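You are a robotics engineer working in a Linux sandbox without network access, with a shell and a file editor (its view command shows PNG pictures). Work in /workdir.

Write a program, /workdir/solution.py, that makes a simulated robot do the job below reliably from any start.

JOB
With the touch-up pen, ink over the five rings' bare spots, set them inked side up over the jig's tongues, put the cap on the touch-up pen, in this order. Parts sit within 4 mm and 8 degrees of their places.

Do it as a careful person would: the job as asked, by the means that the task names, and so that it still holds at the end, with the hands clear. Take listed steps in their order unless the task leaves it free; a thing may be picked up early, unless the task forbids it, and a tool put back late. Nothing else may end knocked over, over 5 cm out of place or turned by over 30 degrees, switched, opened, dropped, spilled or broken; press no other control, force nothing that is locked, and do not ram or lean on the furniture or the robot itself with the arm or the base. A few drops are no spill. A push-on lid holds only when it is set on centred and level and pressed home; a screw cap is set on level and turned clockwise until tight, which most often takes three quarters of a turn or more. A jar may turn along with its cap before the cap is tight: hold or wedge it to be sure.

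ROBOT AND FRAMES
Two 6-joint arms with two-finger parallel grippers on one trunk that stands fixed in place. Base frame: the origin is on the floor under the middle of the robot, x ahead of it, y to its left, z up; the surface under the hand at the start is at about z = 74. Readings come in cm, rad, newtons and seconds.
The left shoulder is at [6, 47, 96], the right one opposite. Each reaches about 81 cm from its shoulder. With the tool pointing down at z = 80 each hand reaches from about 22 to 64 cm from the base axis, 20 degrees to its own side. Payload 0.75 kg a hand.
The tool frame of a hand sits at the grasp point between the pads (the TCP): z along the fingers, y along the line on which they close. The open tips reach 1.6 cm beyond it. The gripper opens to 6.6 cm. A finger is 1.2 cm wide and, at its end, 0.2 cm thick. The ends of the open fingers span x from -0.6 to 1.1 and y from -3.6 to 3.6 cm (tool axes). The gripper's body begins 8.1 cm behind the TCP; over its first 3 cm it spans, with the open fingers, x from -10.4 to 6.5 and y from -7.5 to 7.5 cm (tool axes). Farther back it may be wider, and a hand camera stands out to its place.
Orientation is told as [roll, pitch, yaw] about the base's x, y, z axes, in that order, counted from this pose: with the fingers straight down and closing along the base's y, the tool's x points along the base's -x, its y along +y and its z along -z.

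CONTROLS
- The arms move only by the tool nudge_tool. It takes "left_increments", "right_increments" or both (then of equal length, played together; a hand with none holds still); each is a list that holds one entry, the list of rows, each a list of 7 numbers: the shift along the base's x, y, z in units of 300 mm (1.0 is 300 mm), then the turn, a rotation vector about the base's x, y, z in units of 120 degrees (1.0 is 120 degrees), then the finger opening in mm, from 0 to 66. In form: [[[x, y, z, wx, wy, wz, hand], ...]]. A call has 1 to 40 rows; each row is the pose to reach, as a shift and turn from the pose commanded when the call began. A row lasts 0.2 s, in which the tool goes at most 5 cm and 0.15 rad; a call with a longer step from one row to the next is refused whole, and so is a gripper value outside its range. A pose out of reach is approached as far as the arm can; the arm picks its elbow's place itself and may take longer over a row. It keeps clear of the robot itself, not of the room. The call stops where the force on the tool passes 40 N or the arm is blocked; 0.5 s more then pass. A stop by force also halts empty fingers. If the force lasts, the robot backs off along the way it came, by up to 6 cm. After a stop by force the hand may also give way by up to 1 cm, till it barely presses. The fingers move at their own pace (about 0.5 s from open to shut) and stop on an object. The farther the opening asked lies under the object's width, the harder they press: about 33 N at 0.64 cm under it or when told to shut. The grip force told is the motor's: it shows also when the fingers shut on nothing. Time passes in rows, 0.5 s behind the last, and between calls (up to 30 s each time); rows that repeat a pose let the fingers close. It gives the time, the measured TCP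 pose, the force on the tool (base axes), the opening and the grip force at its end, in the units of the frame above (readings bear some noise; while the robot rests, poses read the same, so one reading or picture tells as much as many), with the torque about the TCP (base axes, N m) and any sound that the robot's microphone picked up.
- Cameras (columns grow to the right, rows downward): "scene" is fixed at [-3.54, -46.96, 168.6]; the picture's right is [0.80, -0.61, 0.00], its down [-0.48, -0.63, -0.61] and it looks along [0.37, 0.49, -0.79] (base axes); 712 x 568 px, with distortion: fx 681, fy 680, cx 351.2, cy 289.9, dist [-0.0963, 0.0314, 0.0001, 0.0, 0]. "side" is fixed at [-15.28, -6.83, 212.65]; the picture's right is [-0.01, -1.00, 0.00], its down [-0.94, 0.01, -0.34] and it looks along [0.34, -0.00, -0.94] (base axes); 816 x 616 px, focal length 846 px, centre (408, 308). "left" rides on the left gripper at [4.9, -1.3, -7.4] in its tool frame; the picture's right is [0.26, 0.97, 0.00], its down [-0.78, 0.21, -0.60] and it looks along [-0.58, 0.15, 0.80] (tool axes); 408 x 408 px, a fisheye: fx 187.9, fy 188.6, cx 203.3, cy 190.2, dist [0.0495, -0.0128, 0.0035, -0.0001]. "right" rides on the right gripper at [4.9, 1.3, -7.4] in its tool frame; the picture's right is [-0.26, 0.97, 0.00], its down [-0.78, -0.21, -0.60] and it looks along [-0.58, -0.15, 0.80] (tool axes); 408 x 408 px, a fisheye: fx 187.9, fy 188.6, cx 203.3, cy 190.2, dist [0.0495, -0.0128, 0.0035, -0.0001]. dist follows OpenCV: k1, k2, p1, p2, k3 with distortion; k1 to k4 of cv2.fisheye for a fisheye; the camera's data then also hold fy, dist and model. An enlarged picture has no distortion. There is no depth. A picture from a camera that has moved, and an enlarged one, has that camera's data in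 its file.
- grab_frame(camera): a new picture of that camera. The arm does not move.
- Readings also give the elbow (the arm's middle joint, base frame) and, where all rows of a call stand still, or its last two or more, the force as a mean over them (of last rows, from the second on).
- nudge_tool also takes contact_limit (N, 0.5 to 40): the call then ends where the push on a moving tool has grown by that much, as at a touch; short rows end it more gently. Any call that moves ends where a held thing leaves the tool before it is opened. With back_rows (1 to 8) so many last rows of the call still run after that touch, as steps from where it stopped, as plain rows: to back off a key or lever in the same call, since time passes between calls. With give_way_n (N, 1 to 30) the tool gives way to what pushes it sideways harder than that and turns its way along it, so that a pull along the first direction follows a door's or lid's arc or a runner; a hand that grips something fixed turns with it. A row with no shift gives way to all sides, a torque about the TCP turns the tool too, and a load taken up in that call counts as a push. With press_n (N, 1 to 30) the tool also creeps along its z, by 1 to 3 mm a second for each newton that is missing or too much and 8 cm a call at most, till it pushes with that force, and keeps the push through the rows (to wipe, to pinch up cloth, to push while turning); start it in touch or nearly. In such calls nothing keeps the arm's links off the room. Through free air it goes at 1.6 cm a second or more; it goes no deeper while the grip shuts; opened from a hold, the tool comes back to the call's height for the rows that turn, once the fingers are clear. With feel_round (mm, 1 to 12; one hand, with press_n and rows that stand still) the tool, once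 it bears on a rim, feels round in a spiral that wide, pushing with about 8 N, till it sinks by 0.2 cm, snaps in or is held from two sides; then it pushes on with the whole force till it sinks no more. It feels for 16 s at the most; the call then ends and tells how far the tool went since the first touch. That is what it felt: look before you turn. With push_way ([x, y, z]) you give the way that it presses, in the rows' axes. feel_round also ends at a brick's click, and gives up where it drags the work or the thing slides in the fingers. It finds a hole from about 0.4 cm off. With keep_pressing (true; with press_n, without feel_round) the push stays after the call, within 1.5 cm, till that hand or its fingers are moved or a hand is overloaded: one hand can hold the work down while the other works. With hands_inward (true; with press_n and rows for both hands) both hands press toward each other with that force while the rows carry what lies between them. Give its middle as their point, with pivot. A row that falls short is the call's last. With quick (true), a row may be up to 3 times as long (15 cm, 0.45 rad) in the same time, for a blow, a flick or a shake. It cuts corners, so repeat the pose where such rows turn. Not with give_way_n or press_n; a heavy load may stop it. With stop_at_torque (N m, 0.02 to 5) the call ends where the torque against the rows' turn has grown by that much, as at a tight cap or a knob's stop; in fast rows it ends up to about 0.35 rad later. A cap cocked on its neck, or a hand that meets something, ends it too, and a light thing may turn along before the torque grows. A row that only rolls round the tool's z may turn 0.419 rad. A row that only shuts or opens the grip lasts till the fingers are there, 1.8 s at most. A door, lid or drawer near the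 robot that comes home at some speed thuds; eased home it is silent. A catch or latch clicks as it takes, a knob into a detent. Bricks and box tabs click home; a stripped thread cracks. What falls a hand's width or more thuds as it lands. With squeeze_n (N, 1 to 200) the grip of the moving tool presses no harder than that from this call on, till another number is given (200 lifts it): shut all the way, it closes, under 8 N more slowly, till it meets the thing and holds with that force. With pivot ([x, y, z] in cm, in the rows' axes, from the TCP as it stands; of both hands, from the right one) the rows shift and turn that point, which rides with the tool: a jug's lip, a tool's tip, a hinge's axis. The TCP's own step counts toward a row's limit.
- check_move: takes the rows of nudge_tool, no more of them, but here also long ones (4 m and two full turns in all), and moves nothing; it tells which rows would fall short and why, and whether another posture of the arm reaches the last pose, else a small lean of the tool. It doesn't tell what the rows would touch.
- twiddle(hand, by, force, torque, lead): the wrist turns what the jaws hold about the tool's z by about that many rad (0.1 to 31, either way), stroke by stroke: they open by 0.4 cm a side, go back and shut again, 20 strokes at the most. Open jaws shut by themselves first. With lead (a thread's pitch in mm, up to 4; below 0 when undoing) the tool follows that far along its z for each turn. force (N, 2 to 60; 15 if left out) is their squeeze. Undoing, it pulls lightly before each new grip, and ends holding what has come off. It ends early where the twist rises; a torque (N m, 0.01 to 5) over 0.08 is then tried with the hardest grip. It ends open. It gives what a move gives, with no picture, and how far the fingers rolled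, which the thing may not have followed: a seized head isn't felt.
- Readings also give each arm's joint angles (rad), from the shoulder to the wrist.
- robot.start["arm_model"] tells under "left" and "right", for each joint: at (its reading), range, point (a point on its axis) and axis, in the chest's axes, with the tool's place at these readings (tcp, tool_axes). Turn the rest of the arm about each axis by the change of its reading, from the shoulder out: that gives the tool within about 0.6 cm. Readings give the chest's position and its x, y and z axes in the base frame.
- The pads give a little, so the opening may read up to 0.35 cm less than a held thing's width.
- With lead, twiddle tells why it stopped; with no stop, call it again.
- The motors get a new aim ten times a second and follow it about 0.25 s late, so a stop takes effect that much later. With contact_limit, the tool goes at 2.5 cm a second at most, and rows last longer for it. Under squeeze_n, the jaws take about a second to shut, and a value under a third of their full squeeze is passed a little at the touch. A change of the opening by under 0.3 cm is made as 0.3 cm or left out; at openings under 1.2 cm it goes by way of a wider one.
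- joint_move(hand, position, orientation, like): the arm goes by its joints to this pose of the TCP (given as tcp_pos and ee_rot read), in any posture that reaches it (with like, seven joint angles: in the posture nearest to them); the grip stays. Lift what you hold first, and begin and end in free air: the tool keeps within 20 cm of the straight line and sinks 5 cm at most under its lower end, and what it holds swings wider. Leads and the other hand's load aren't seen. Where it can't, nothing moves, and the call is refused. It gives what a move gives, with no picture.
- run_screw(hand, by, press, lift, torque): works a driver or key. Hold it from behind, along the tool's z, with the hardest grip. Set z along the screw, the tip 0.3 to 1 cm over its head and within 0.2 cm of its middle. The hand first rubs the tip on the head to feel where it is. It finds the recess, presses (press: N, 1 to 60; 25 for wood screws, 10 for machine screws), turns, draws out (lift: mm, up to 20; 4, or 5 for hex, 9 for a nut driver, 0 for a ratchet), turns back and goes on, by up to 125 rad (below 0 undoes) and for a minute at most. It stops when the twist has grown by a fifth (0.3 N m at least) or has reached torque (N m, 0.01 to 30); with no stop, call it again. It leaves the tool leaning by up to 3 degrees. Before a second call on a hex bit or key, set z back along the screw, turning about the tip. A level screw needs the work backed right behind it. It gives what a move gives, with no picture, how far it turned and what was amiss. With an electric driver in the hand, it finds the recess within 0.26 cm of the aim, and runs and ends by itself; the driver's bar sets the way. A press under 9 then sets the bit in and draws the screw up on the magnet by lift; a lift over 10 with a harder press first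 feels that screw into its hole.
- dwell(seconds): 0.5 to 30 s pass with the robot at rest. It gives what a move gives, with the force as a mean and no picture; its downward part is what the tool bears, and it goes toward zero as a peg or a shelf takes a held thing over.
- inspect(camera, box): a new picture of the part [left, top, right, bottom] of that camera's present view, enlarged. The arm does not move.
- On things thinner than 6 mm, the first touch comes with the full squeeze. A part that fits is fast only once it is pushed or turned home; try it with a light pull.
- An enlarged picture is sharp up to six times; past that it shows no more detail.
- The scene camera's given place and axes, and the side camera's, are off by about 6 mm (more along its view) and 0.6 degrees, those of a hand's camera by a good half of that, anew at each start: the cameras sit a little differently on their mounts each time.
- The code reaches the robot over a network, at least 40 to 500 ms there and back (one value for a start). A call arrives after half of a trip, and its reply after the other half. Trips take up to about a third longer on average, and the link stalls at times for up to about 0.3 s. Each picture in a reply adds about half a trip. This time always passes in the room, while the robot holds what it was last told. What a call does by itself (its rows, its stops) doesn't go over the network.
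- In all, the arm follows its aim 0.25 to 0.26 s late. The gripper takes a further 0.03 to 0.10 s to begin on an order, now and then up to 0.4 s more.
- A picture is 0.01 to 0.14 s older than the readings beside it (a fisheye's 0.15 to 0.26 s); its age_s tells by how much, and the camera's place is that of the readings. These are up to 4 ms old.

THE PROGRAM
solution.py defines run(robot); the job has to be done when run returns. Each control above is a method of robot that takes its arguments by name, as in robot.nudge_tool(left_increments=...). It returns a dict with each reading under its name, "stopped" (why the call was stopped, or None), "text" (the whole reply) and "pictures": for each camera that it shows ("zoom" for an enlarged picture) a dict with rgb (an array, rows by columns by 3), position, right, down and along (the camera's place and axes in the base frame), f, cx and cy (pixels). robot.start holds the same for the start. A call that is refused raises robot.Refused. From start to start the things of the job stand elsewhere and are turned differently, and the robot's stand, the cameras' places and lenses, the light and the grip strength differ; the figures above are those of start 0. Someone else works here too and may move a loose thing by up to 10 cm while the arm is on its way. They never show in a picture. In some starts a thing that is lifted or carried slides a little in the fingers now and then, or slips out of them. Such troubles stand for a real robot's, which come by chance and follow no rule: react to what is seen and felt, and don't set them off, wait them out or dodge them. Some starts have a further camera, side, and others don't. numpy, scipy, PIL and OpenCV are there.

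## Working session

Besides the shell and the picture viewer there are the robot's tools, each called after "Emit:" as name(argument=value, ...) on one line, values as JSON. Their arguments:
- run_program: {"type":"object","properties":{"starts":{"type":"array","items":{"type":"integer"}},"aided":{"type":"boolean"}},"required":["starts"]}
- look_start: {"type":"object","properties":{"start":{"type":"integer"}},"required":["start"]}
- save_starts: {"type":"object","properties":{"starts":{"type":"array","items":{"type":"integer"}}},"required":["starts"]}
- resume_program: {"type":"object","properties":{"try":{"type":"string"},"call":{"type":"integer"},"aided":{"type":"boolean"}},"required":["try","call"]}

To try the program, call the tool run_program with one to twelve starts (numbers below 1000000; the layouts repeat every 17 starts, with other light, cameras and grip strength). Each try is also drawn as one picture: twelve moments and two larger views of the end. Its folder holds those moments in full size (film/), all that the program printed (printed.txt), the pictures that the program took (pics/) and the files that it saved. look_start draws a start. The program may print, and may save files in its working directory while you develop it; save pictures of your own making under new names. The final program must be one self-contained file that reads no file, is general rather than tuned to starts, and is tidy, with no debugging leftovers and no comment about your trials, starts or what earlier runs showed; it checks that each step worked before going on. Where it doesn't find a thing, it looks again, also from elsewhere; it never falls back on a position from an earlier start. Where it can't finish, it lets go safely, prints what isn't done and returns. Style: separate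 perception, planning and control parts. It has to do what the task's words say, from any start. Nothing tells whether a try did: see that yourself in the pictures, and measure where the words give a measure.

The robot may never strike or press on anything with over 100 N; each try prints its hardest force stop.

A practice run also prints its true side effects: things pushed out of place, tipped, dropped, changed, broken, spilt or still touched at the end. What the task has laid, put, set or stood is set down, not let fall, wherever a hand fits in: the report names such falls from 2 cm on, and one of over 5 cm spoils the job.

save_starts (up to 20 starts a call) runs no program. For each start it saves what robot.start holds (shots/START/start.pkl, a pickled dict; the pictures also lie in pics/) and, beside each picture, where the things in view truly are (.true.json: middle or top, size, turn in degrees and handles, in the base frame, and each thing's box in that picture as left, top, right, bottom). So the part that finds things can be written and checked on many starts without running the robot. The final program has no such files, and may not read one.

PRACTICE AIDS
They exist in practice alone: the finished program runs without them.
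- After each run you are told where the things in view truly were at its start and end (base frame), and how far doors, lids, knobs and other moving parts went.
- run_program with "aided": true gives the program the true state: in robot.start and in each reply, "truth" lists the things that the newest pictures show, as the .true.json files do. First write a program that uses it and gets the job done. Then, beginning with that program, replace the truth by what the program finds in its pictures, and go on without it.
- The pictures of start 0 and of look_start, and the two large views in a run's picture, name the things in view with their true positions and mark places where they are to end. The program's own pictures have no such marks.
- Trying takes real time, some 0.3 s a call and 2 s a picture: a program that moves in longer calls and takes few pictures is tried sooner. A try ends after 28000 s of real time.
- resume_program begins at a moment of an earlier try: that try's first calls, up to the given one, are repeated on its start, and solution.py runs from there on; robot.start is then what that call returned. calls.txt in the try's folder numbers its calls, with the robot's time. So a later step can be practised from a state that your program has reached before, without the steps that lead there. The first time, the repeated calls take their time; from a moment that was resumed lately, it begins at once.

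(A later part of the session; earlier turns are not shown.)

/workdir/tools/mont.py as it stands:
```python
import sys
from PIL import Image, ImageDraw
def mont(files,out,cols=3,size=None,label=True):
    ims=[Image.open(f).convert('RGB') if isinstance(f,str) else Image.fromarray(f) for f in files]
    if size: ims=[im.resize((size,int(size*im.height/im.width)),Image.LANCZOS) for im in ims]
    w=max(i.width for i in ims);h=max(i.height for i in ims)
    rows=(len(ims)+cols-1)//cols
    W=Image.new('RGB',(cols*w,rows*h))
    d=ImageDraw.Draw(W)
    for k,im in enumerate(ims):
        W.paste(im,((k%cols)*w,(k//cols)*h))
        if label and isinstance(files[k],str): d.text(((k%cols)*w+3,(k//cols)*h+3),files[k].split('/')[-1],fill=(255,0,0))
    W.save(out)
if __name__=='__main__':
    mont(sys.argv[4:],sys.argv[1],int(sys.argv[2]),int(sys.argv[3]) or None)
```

```bash
cd /workdir; cat > tools/x.py <<'EOF'
"""helpers for experiments"""
import numpy as np, pickle, cv2
from scipy.spatial.transform import Rotation as Rot
R0=np.diag([-1.,1.,-1.])
def rpy2R(r): return Rot.from_euler('xyz',r).as_matrix()@R0
def R2rpy(R): return Rot.from_matrix(R@R0).as_euler('xyz')
def toolR(yaw,tilt=0,roll=0):
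    return Rot.from_euler('xyz',[roll,-tilt,yaw],degrees=True).as_matrix()@R0
def camR(p): return np.array([p['right'],p['down'],p['along']]).T
def project(p,X):
    c=(np.atleast_2d(X)-p['position'])@camR(p)
    m=p.get('model')
    if m=='fisheye':
        r=np.hypot(c[:,0],c[:,1]); th=np.arctan2(r,c[:,2]); k=p['dist']
        d=th*(1+k[0]*th**2+k[1]*th**4+k[2]*th**6+k[3]*th**8)
        xy=c[:,:2]*(d/np.maximum(r,1e-9))[:,None]
    else:
        xy=c[:,:2]/c[:,2:]
        if m=='radial':
            k=p['dist']; r2=(xy**2).sum(1); xy=xy*(1+k[0]*r2+k[1]*r2**2+k[4]*r2**3)[:,None]
    return xy*[p['f'],p.get('fy',p['f'])]+[p['cx'],p['cy']]
class X:
    def __init__(s,robot):
        s.r=robot; s.last=robot.start; s.log=[]
        s.cmd={h:(np.array(robot.start[h+'_tcp_pos']),rpy2R(robot.start[h+'_ee_rot'])) for h in('left','right')}
        s.grip={'left':66,'right':66}
        s.fish={h:robot.start['pictures'][h] for h in('left','right')} if 'left' in robot.start.get('pictures',{}) else {}
    def read(s,h): return np.array(s.last[h+'_tcp_pos']),rpy2R(s.last[h+'_ee_rot'])
    def go(s,h,p,R=None,grip=None,step=3.,hold=2,**kw):
        p0,Ra=s.cmd[h]; p=np.array(p,float); R=Ra if R is None else R
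        if grip is not None: s.grip[h]=grip
        rv=Rot.from_matrix(R@Ra.T).as_rotvec()
        n=int(max(1,np.ceil(np.linalg.norm(p-p0)/step),np.ceil(np.linalg.norm(rv)/0.12)))
        rows=[[*((p-p0)*k/n/30),*(rv*k/n/np.radians(120)),s.grip[h]] for k in range(1,n+1)]
        rows=[[float(v) for v in r] for r in rows]
        rows+=[rows[-1]]*hold
        s.last=s.r.nudge_tool(**{h+'_increments':[rows]},**kw); s.cmd[h]=(p,R)
        if s.last['stopped']: print('stopped',s.last['stopped'])
        return s.last
    def rows(s,h,poses,**kw):
        p0,Ra=s.cmd[h]
        rows=[[float(v) for v in (*((p-p0)/30),*(Rot.from_matrix(R@Ra.T).as_rotvec()/np.radians(120)),s.grip[h])] for p,R in poses]
        s.last=s.r.nudge_tool(**{h+'_increments':[rows]},**kw); s.cmd[h]=poses[-1]
        if s.last['stopped']: print('stopped',s.last['stopped'])
        return s.last
    def jm(s,h,p,R):
        s.last=s.r.joint_move(hand=h,position=[float(v) for v in p],orientation=[float(v) for v in R2rpy(R)]); s.cmd[h]=(np.array(p,float),R)
    def pic(s,cam,box=None,tag=''):
        r=s.r.grab_frame(camera=cam) if box is None else s.r.inspect(camera=cam,box=[int(round(v)) for v in box])
        p=list(r['pictures'].values())[0]
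        s.log.append(dict(cam=cam,box=box,pic=p,tag=tag,read={k:v for k,v in s.last.items() if k not in('pictures','text')},truth=r.get('truth'),cmd=dict(s.cmd)))
        if box is None and cam in('left','right'): s.fish[cam]=p
        return p
    def at(s,cam,P,half,tag=''):
        p=s.fish[cam] if cam in s.fish else s.r.start['pictures'][cam]
        u,v=project(p,P)[0]; H,W=p['rgb'].shape[:2]
        u=np.clip(u,half,W-half); v=np.clip(v,half,H-half)
        return s.pic(cam,[u-half,v-half,u+half,v+half],tag)
    def save(s,name='log.pkl'): pickle.dump(dict(log=s.log,start=s.r.start),open(name,'wb'))
EOF
cat > solution.py <<'EOF'
import sys; sys.path.insert(0,'/workdir/tools')
from x import *
def run(robot):
    x=X(robot)
    x.go('left',[30,30,105],toolR(0))
    for b in ([310,160,380,215],[260,160,330,215]): x.pic('side',b)
    # ring at (33.6,5.6)
    P=[33.6,5.6,74.25]
    for pos,R in (([33.6,5.6,82],toolR(0)),([36,5.6,82],toolR(0,-25)),([31,5.6,80],toolR(0,35)),([33.6,5.6,78],toolR(-28))):
        x.go('left',np.array(pos)+[0,0,5],R); x.go('left',pos,R)
        x.pic('left'); x.at('left',P,48)
    x.go('left',[36,12,90],toolR(0))
    P=[43.9,20,76]
    for pos,R in (([44,20,83],toolR(0)),([41,20,83],toolR(0,35)),([44,22,83],toolR(-80,25)),([46,20,85],toolR(0,-20))):
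        x.go('left',np.array(pos)+[0,0,5],R); x.go('left',pos,R)
        x.pic('left'); x.at('left',P,45)
    x.go('left',[30,30,100],toolR(0))
    x.pic('left'); x.pic('left',[110,120,300,310])
    x.go('left',[30,30,100],grip=0,hold=5)
    x.pic('left'); x.pic('left',[150,130,230,210])
    # pen holder
    for pos,R in (([40.3,-33.3,94],toolR(0)),([33,-33.3,88],toolR(0,40)),([36,-27,86],toolR(0,40)),([41,-42,88],toolR(80,40))):
        x.go('right',np.array(pos)+[0,0,8],R); x.go('right',pos,R)
        x.pic('right'); x.at('right',[40.3,-33.3,85],70);x.at('right',[41.6,-27.2,77.5],40)
        x.go('right',np.array(pos)+[0,0,8],R)
    x.save()
EOF
```

```text
(no output)
```

Emit:
run_program(starts=[0], aided=true)

```text
start 0: the program ran to its end; ended at 72 s after 66 calls; force stops 0; side effects: none; picture: runs/004_start0/film.png
truly, at the start (base frame, cm): touch-up pen middle [40.3, -33.3, 81.7], turned -101.0 degrees; drying jig middle [43.4, 4.0, 75.5], turned -90.0 degrees; coated ring middle [32.3, 22.8, 74.2], turned -115.0 degrees; coated ring middle [33.2, -17.9, 74.2], turned -4.0 degrees; coated ring middle [33.6, 5.6, 74.2], turned 152.0 degrees; coated ring middle [26.1, -3.3, 74.2], turned -51.0 degrees; coated ring middle [26.0, -19.6, 74.2], turned -13.0 degrees; pen holder middle [41.1, -30.1, 77.3], turned -101.0 degrees; pen cap middle [41.6, -27.2, 76.5], turned -101.0 degrees; ring bundle middle [39.6, -64.0, 76.1], turned -75.0 degrees
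truly, at the end (base frame, cm): touch-up pen middle [40.3, -33.3, 81.7], turned -101.0 degrees; drying jig middle [43.4, 4.0, 75.5], turned -90.0 degrees; coated ring middle [32.3, 22.8, 74.2], turned -115.0 degrees; coated ring middle [33.2, -17.9, 74.2], turned -4.0 degrees; coated ring middle [33.6, 5.6, 74.2], turned 152.0 degrees; coated ring middle [26.1, -3.3, 74.2], turned -51.0 degrees; coated ring middle [26.0, -19.6, 74.2], turned -13.0 degrees; pen holder middle [41.1, -30.1, 77.3], turned -101.0 degrees; pen cap middle [41.6, -27.2, 76.5], turned -101.0 degrees; ring bundle middle [39.6, -64.0, 76.1], turned -75.0 degrees; lot basket middle [69.6, -38.0, 77.5], turned -86.0 degrees; tray left inner wall middle [37.6, -76.7, 74.1], turned to 0.0 degrees (shut 90.0, open 0.0); drying leaflet middle [65.4, 16.3, 87.3], turned -97.0 degrees; tray left wall top middle [37.6, -79.5, 74.1], turned to 0.0 degrees (shut 90.0, open 0.0)
truly, parts that move: tray left inner wall turns from 90 (shut) to 0 (open) degrees: 0 at the start, 0 to 0 on the way, 0 at the end; tray left wall top turns from 90 (shut) to 0 (open) degrees: 0 at the start, 0 to 0 on the way, 0 at the end; tray left outer wall turns from 90 (shut) to 0 (open) degrees: 0 at the start, 0 to 0 on the way, 0 at the end; tray left back ear turns from 90 (shut) to 0 (open) degrees: 0 at the start, 0 to 0 on the way, 0 at the end
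```

```bash
cd /workdir; d=$(ls -d runs/* | tail -1); cat $d/printed.txt; python3 tools/mont.py /tmp/m.png 4 0 $(ls $d/pics/*.png | tail -n +7 | head -20);  python3 tools/mont.py /tmp/m2.png 6 0 $(ls $d/pics/*.png | tail -n +27); python3 tools/mont.py /tmp/m3.png 2 0 $(ls $d/pics/*.png | tail -n +5 | head -2)
```

```text
(no output)
```

View /tmp/m.png

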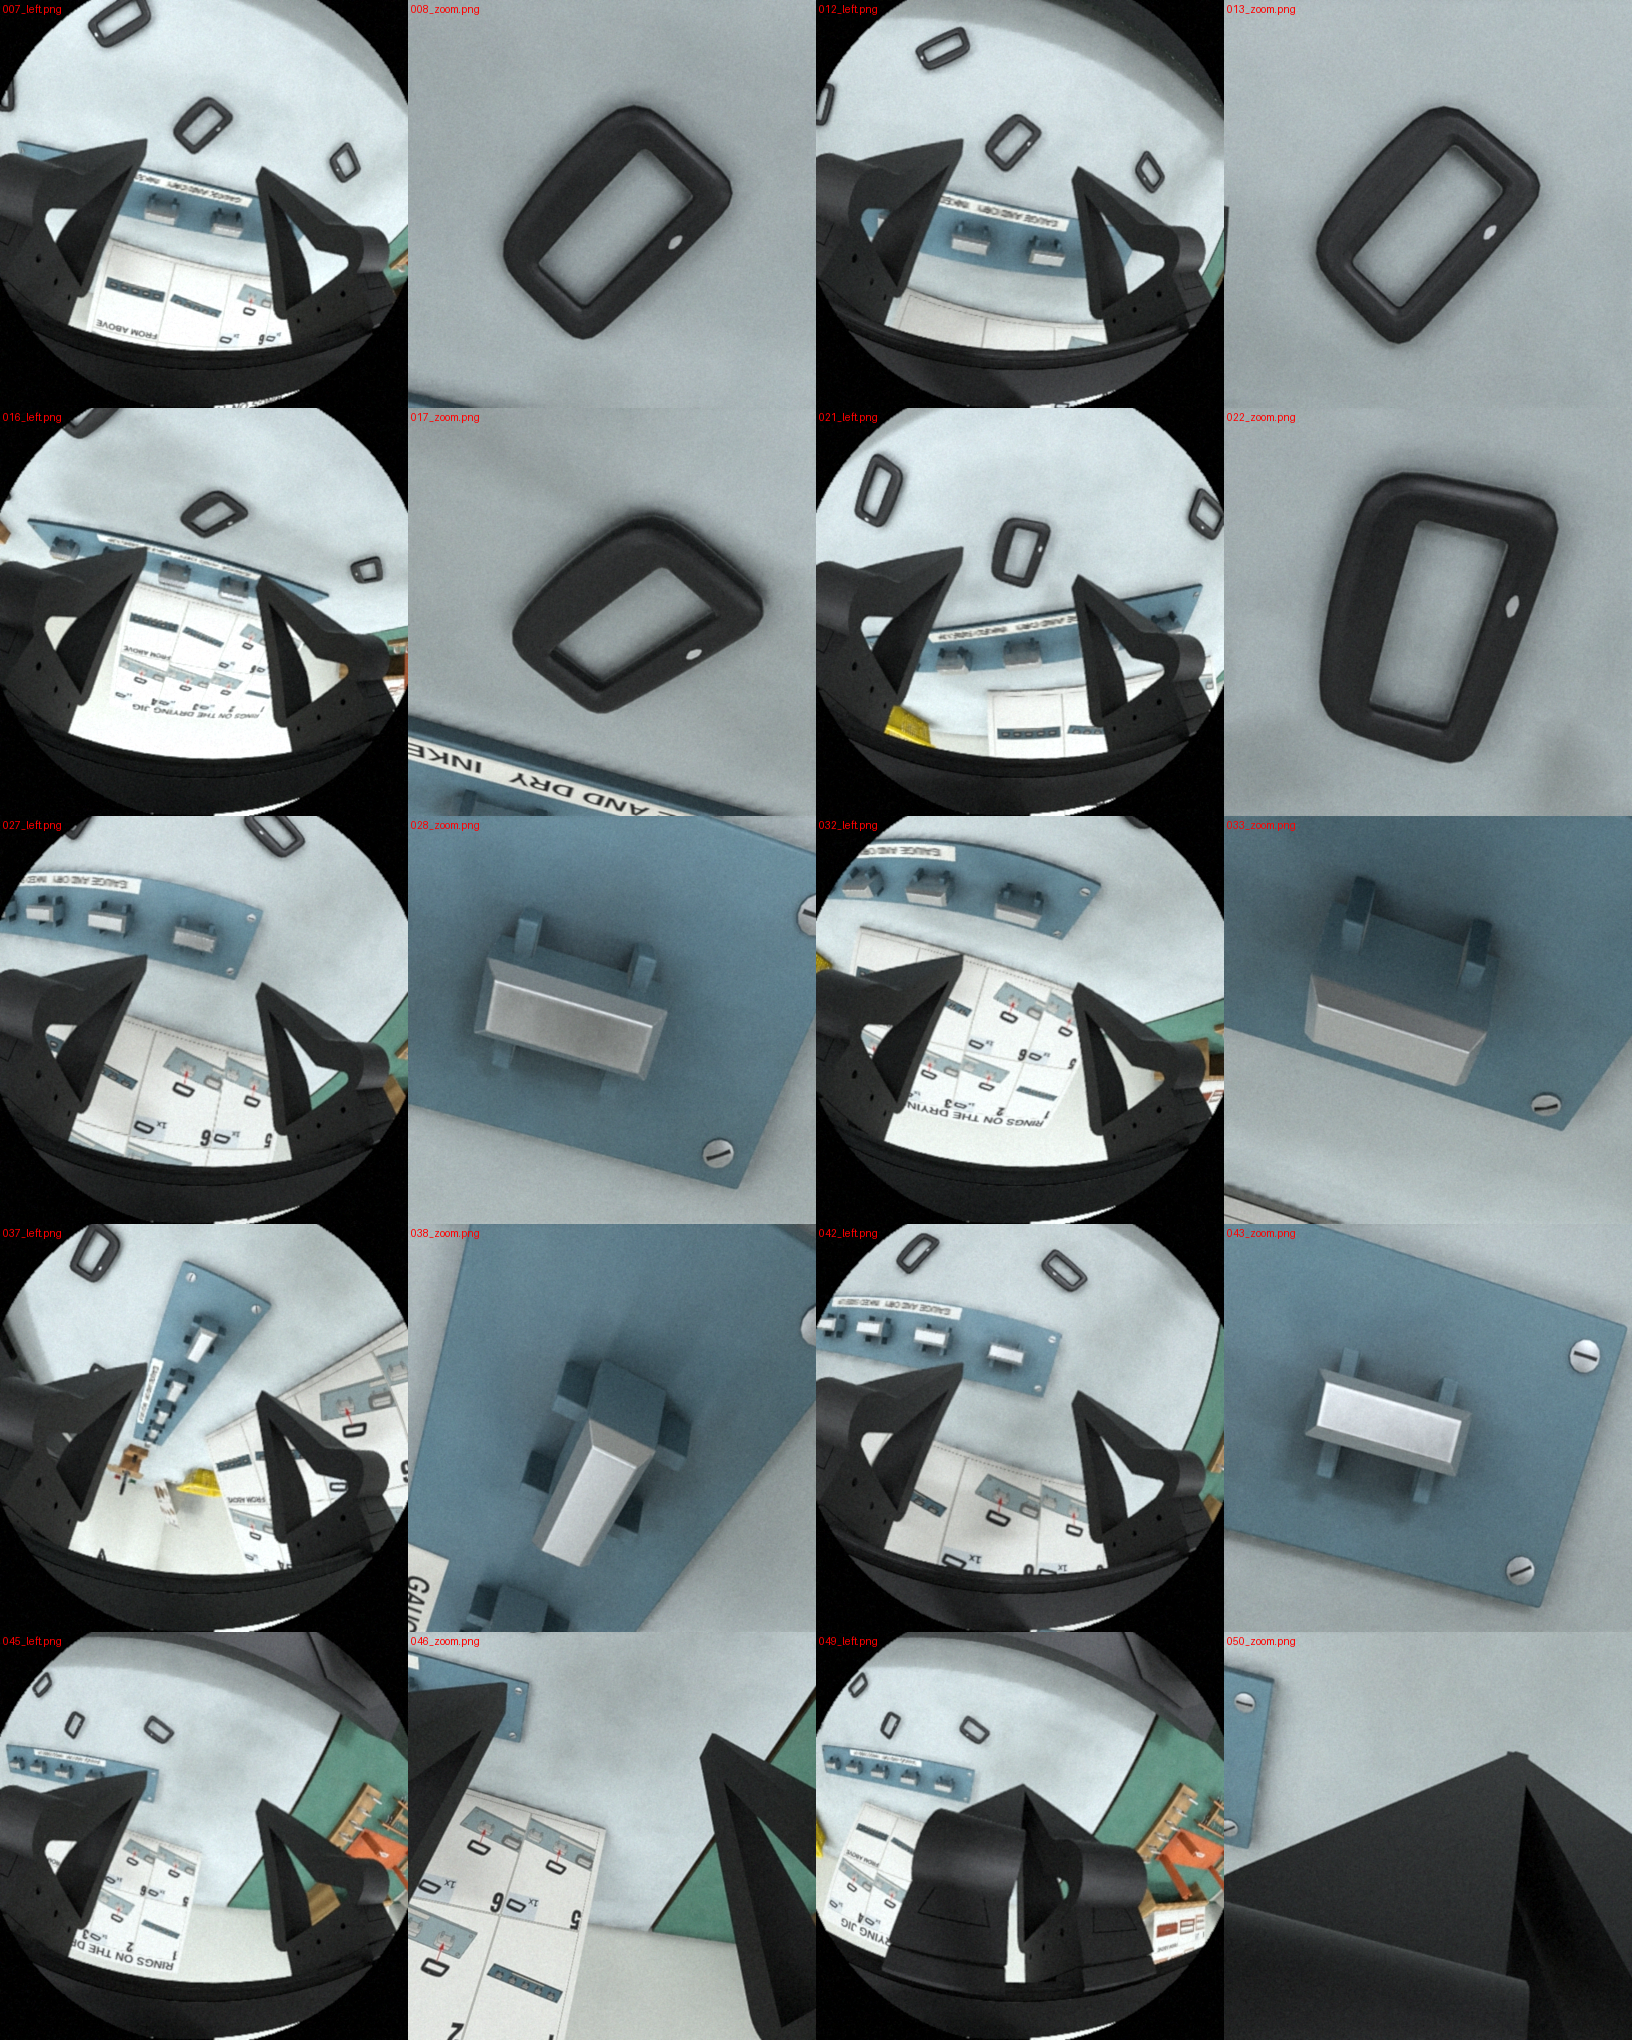

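View /tmp/m2.png

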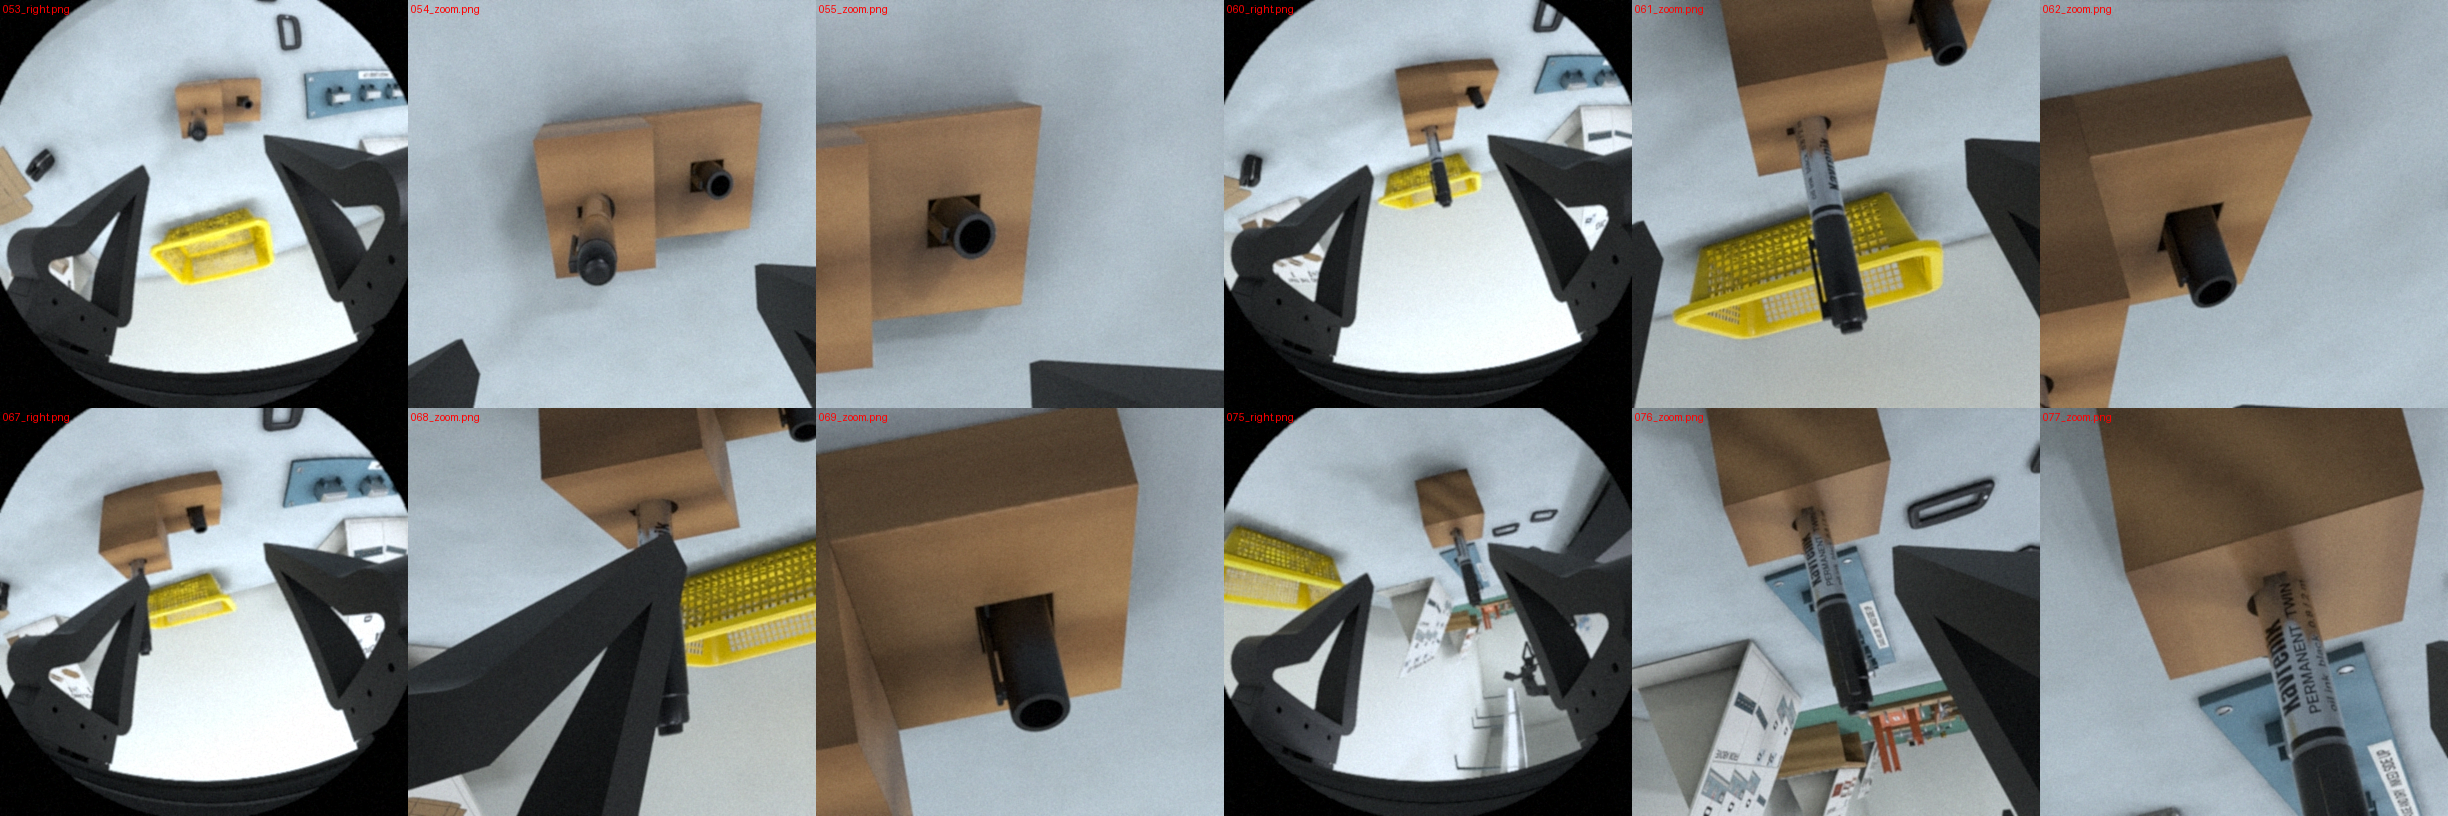

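View /tmp/m3.png

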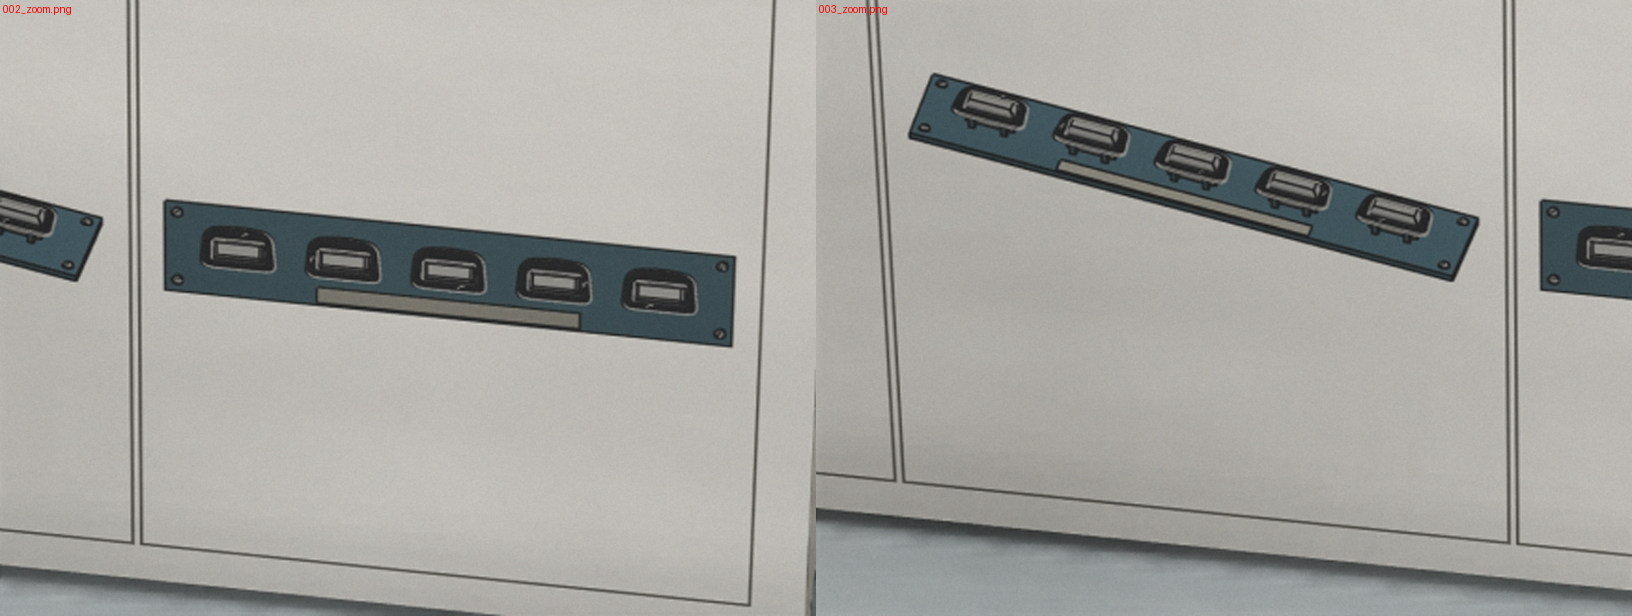

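```bash
cd /workdir; ls . runs tools runs/004_start0; python3 -c "
import pickle
L=pickle.load(open('runs/004_start0/log.pkl','rb'))['log']
for i,e in enumerate(L):
    p=e['pic']; print(i,e['cam'],e['box'] and [round(v) for v in e['box']],p['rgb'].shape,p['f'],p['cx'],p['cy'],p['position'])
"
```

```text
.:
pics
runs
shots
solution.py
start0
tools

runs:
002_start0
003_start0
004_start0

runs/004_start0:
calls.txt
film
film.png
log.pkl
pics
printed.txt
solution.py

tools:
__pycache__
mont.py
x.py
0 side [310, 160, 380, 215] (616, 816, 3) 9477.7 1113.6 1657.6 [-15.28  -6.83 212.65]
1 side [260, 160, 330, 215] (616, 816, 3) 9477.7 1673.6 1657.6 [-15.28  -6.83 212.65]
2 left None (408, 408, 3) 187.9 203.3 190.2 [28.74  4.7  90.17]
3 left [154, 77, 250, 173] (408, 408, 3) 684.9 209.5 470.4 [28.74  4.7  90.16]
4 left None (408, 408, 3) 187.9 203.3 190.2 [34.58  4.58 91.48]
5 left [150, 93, 246, 189] (408, 408, 3) 720.1 227.4 412.6 [34.58  4.58 91.47]
6 left None (408, 408, 3) 187.9 203.3 190.2 [22.73  4.7  84.19]
7 left [159, 63, 255, 159] (408, 408, 3) 644.1 188.0 515.2 [22.73  4.7  84.18]
8 left None (408, 408, 3) 187.9 203.3 190.2 [28.61  6.99 86.33]
9 left [155, 98, 251, 194] (408, 408, 3) 727.8 205.0 391.7 [28.61  7.   86.32]
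10 left None (408, 408, 3) 187.9 203.3 190.2 [39.04 18.91 91.18]
11 left [159, 83, 249, 173] (408, 408, 3) 743.6 200.6 475.8 [39.04 18.91 91.18]
12 left None (408, 408, 3) 187.9 203.3 190.2 [32.76 19.07 87.12]
13 left [164, 58, 254, 148] (408, 408, 3) 663.5 178.6 558.5 [32.76 19.07 87.12]
14 left None (408, 408, 3) 187.9 203.3 190.2 [41.62 29.31 88.55]
15 left [161, 66, 251, 156] (408, 408, 3) 693.4 191.7 534.9 [41.61 29.31 88.54]
16 left None (408, 408, 3) 187.9 203.3 190.2 [43.93 18.9  94.47]
17 left [155, 90, 245, 180] (408, 408, 3) 759.1 219.1 449.0 [43.93 18.9  94.46]
18 left None (408, 408, 3) 187.9 203.3 190.2 [ 25.51  28.84 107.67]
19 left [110, 120, 300, 310] (408, 408, 3) 324.1 199.5 143.6 [ 25.51  28.85 107.67]
20 left None (408, 408, 3) 187.9 203.3 190.2 [ 25.48  28.87 107.66]
21 left [150, 130, 230, 210] (408, 408, 3) 914.6 273.5 308.5 [ 25.47  28.87 107.66]
22 right None (408, 408, 3) 187.9 203.3 190.2 [ 35.29 -32.2  101.68]
23 right [135, 53, 275, 193] (408, 408, 3) 438.4 198.3 400.3 [ 35.29 -32.21 101.67]
24 right [213, 65, 293, 145] (408, 408, 3) 696.5 -22.1 577.5 [ 35.29 -32.21 101.67]
25 right None (408, 408, 3) 187.9 203.3 190.2 [ 24.6  -32.09  90.92]
26 right [144, 93, 284, 233] (408, 408, 3) 480.8 169.8 288.0 [ 24.6  -32.1   90.92]
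27 right [216, 54, 296, 134] (408, 408, 3) 646.1 -25.6 605.8 [ 24.59 -32.1   90.91]
28 right None (408, 408, 3) 187.9 203.3 190.2 [ 27.5  -25.74  88.79]
29 right [65, 126, 205, 266] (408, 408, 3) 433.2 403.8 185.3 [ 27.5  -25.75  88.78]
30 right [157, 66, 237, 146] (408, 408, 3) 765.8 234.7 590.3 [ 27.49 -25.75  88.78]
31 right None (408, 408, 3) 187.9 203.3 190.2 [ 38.17 -50.23  90.78]
32 right [166, 95, 306, 235] (408, 408, 3) 468.4 101.5 283.2 [ 38.17 -50.23  90.77]
33 right [183, 91, 263, 171] (408, 408, 3) 835.3 103.8 493.5 [ 38.16 -50.23  90.77]
```

View /workdir/runs/004_start0/film.png

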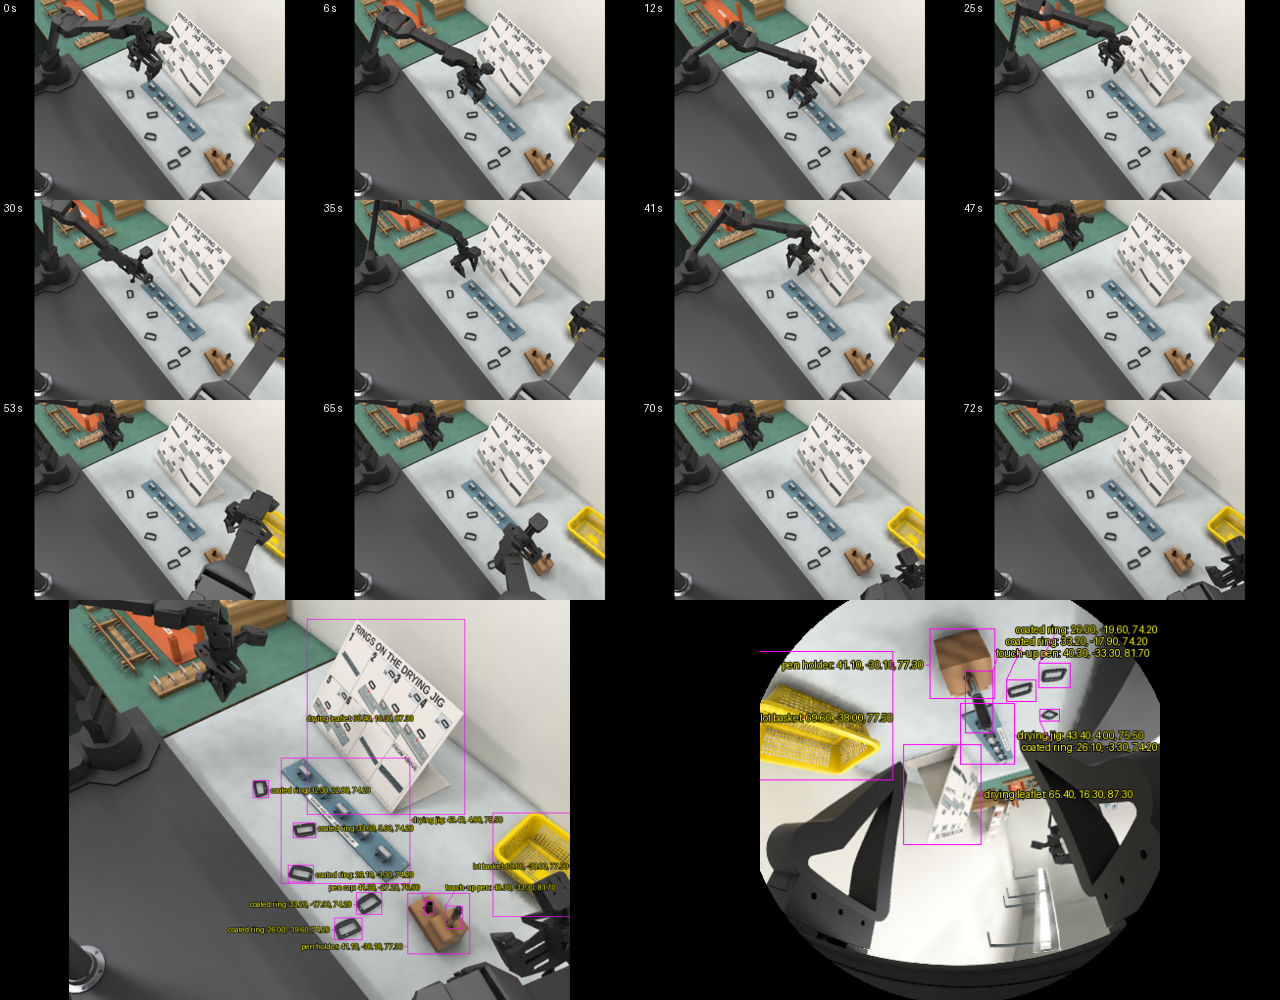

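```bash
cd /workdir; cat >> tools/x.py <<'EOF'

import json
from PIL import Image, ImageDraw
def loadpic(f):
    p=json.load(open(f.replace('.png','.json')))
    for k in('position','right','down','along','dist'):
        if k in p: p[k]=np.array(p[k],float)
    p['rgb']=np.array(Image.open(f).convert('RGB')); return p
def ortho(p,c,half,z,res,yaw=0):
    """top-down view, image right = -y, up = +x"""
    n0=int(2*half[0]*res); n1=int(2*half[1]*res)
    a=half[0]-(np.arange(n0)+.5)/res; b=half[1]-(np.arange(n1)+.5)/res
    A,B=np.meshgrid(a,b,indexing='ij'); cs,sn=np.cos(np.radians(yaw)),np.sin(np.radians(yaw))
    P=np.stack([c[0]+cs*A-sn*B,c[1]+sn*A+cs*B,np.full_like(A,z)],-1).reshape(-1,3)
    uv=project(p,P).reshape(n0,n1,2).astype(np.float32)
    return cv2.remap(p['rgb'],uv[...,0]-.5,uv[...,1]-.5,cv2.INTER_CUBIC)
def grid(im,res,half,step=1.0):
    im=im.copy(); H,W=im.shape[:2]
    for k in np.arange(-50,50,step):
        u=int(round((half[1]-k)*res)); v=int(round((half[0]-k)*res))
        c=(255,0,0) if abs(k)<1e-6 else (255,255,0)
        if 0<=u<W: im[::3,u]=c; cv2.putText(im,f'{k:g}',(u+2,12),0,.4,(255,0,0))
        if 0<=v<H: im[v,::3]=c; cv2.putText(im,f'{k:g}',(2,v-2),0,.4,(255,0,0))
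    return im
EOF
python3 -c "
import sys; sys.path.insert(0,'tools')
from x import *
from mont import mont
p=loadpic('runs/002_start0/pics/011_zoom.png')
a=grid(ortho(p,(43.4,-8),(5,10),74.6,50),50,(5,10))
b=grid(ortho(p,(43.4,-8),(5,10),77,50),50,(5,10))
p=loadpic('runs/002_start0/pics/013_zoom.png')
c=grid(ortho(p,(33.2,-17.9),(2.5,5),74.25,100,86),100,(2.5,5),.5)
p=loadpic('runs/002_start0/pics/012_zoom.png')
d=grid(ortho(p,(41.1,-30.1),(5,10),76,50,-11),50,(5,10))
mont([a,b,c,d],'/tmp/m.png',2)
"
```

```text
(no output)
```

View /tmp/m.png

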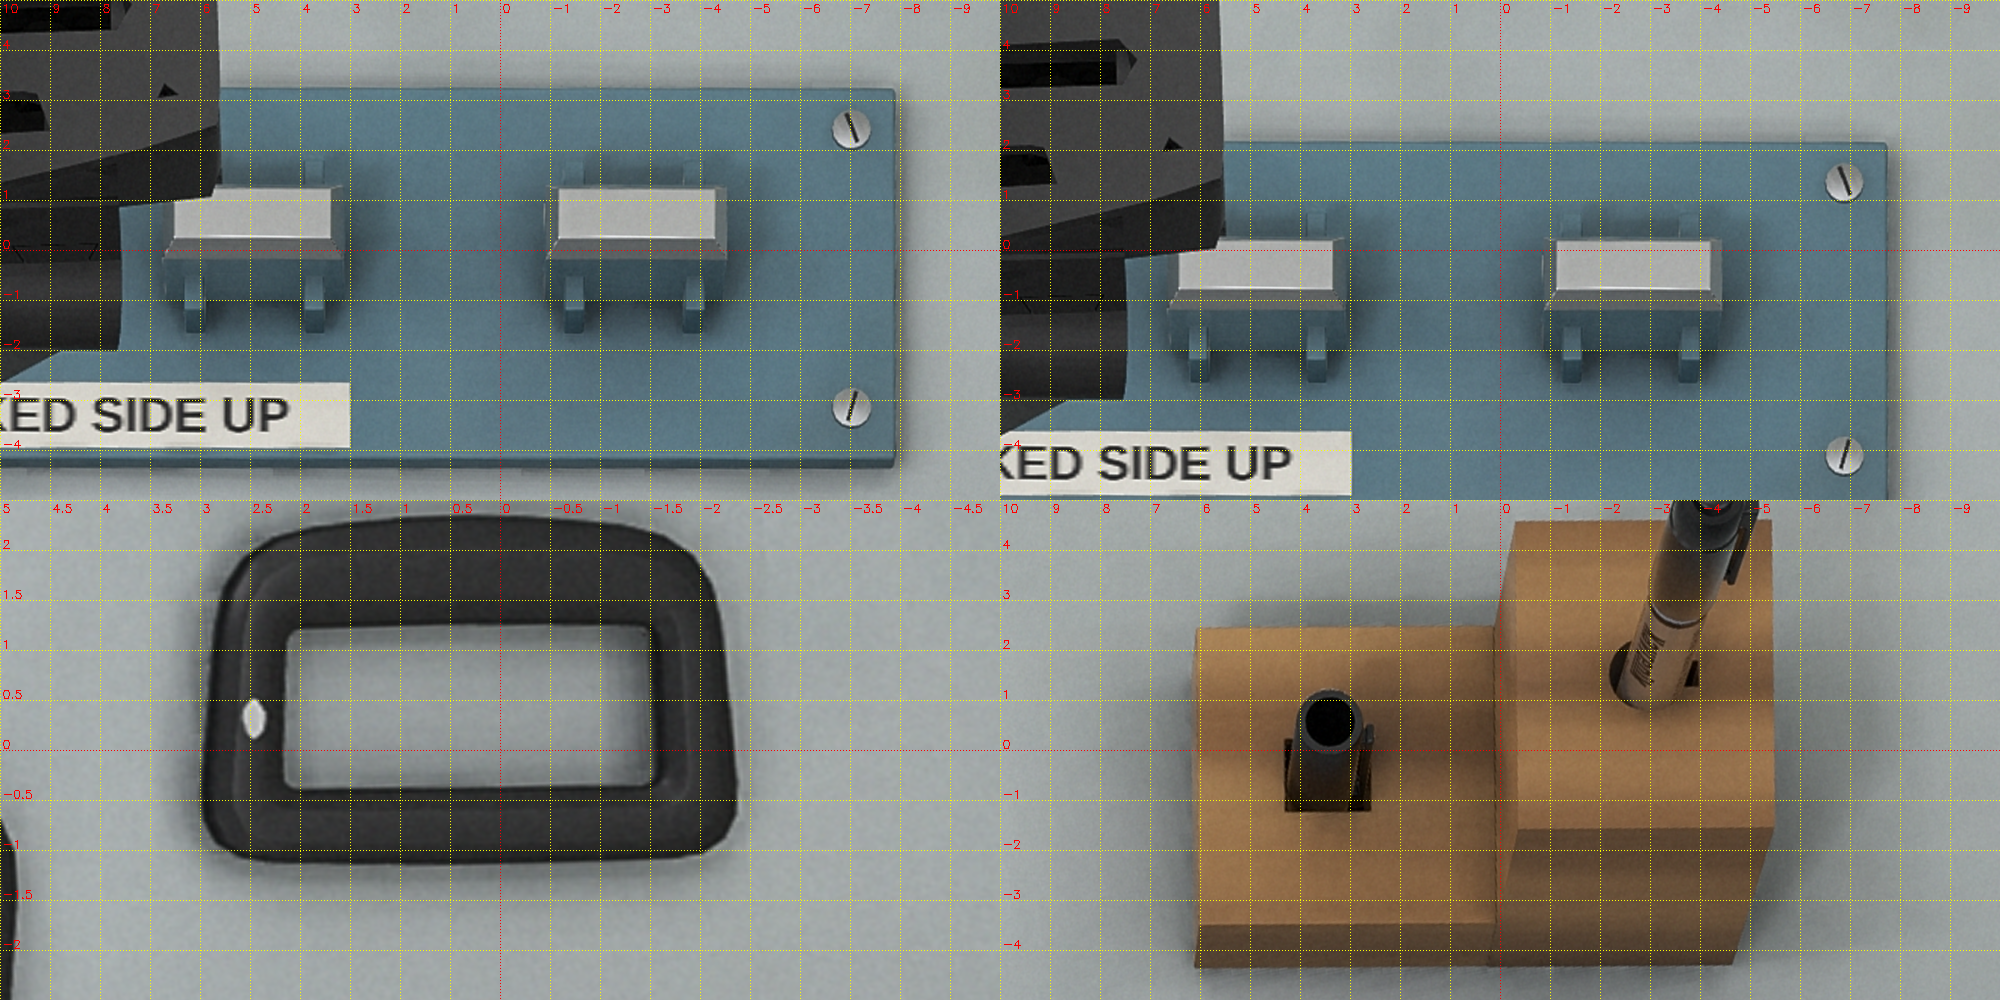

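```bash
cd /workdir; cat > solution.py <<'EOF'
import sys; sys.path.insert(0,'/workdir/tools')
from x import *
def run(robot):
    x=X(robot); rng=np.random.default_rng(int(x.last['left_tcp_pos'][0]*100))
    T={t['name']:t for t in robot.start['truth']}; J=np.array(T['drying jig']['centre'])
    x.go('left',[25,45,105],toolR(0)); x.go('right',[25,-50,105],toolR(0))
    for cam in('side','scene'):
        x.pic(cam)
        for dy in(-14,0,14): x.at(cam,J+[0,dy,0],60,'jig')
        for t in robot.start['truth']:
            if t['name'] in('coated ring','pen holder'): x.at(cam,t['centre'],55,t['name'])
    for h,sg in(('left',1),('right',-1)):
        sh=np.array([6,47*sg,96.]); n=0
        x.go(h,[30,20*sg,100],toolR(0))
        while n<28:
            p=np.array([rng.uniform(J[0]-14,J[0]-1),rng.uniform(J[1]-19,J[1]+22),rng.uniform(82,88)])
            az=np.degrees(np.arctan2(*(p-sh)[1::-1]))
            yaw=az+rng.uniform(-70,70) if n%2 else rng.uniform(-15,15)
            R=toolR(yaw,rng.uniform(0,42),rng.uniform(-8,8))
            if np.linalg.norm(p-20*R[:,2]-sh)>59 or p[1]<T['pen holder']['centre'][1]+16: continue
            if h=='right' and yaw<-15: continue
            p0,Ra=x.cmd[h]
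            x.go(h,[p0[0],p0[1],max(p0[2],93)],Ra,hold=0); x.go(h,[p[0],p[1],93],R,hold=0); x.go(h,p,R,hold=4)
            x.pic(h,tag='kin'); n+=1
            if n%7==0: x.at(h,[J[0],np.clip(round((p[1]-J[1])/7.6),-2,2)*7.6+J[1],76.5],45,'tongue')
        p0,Ra=x.cmd[h]; x.go(h,[p0[0],p0[1],100],Ra,hold=0)
        x.go(h,[25,48*sg,105],toolR(0))
    x.save()
EOF
```

```text
(no output)
```

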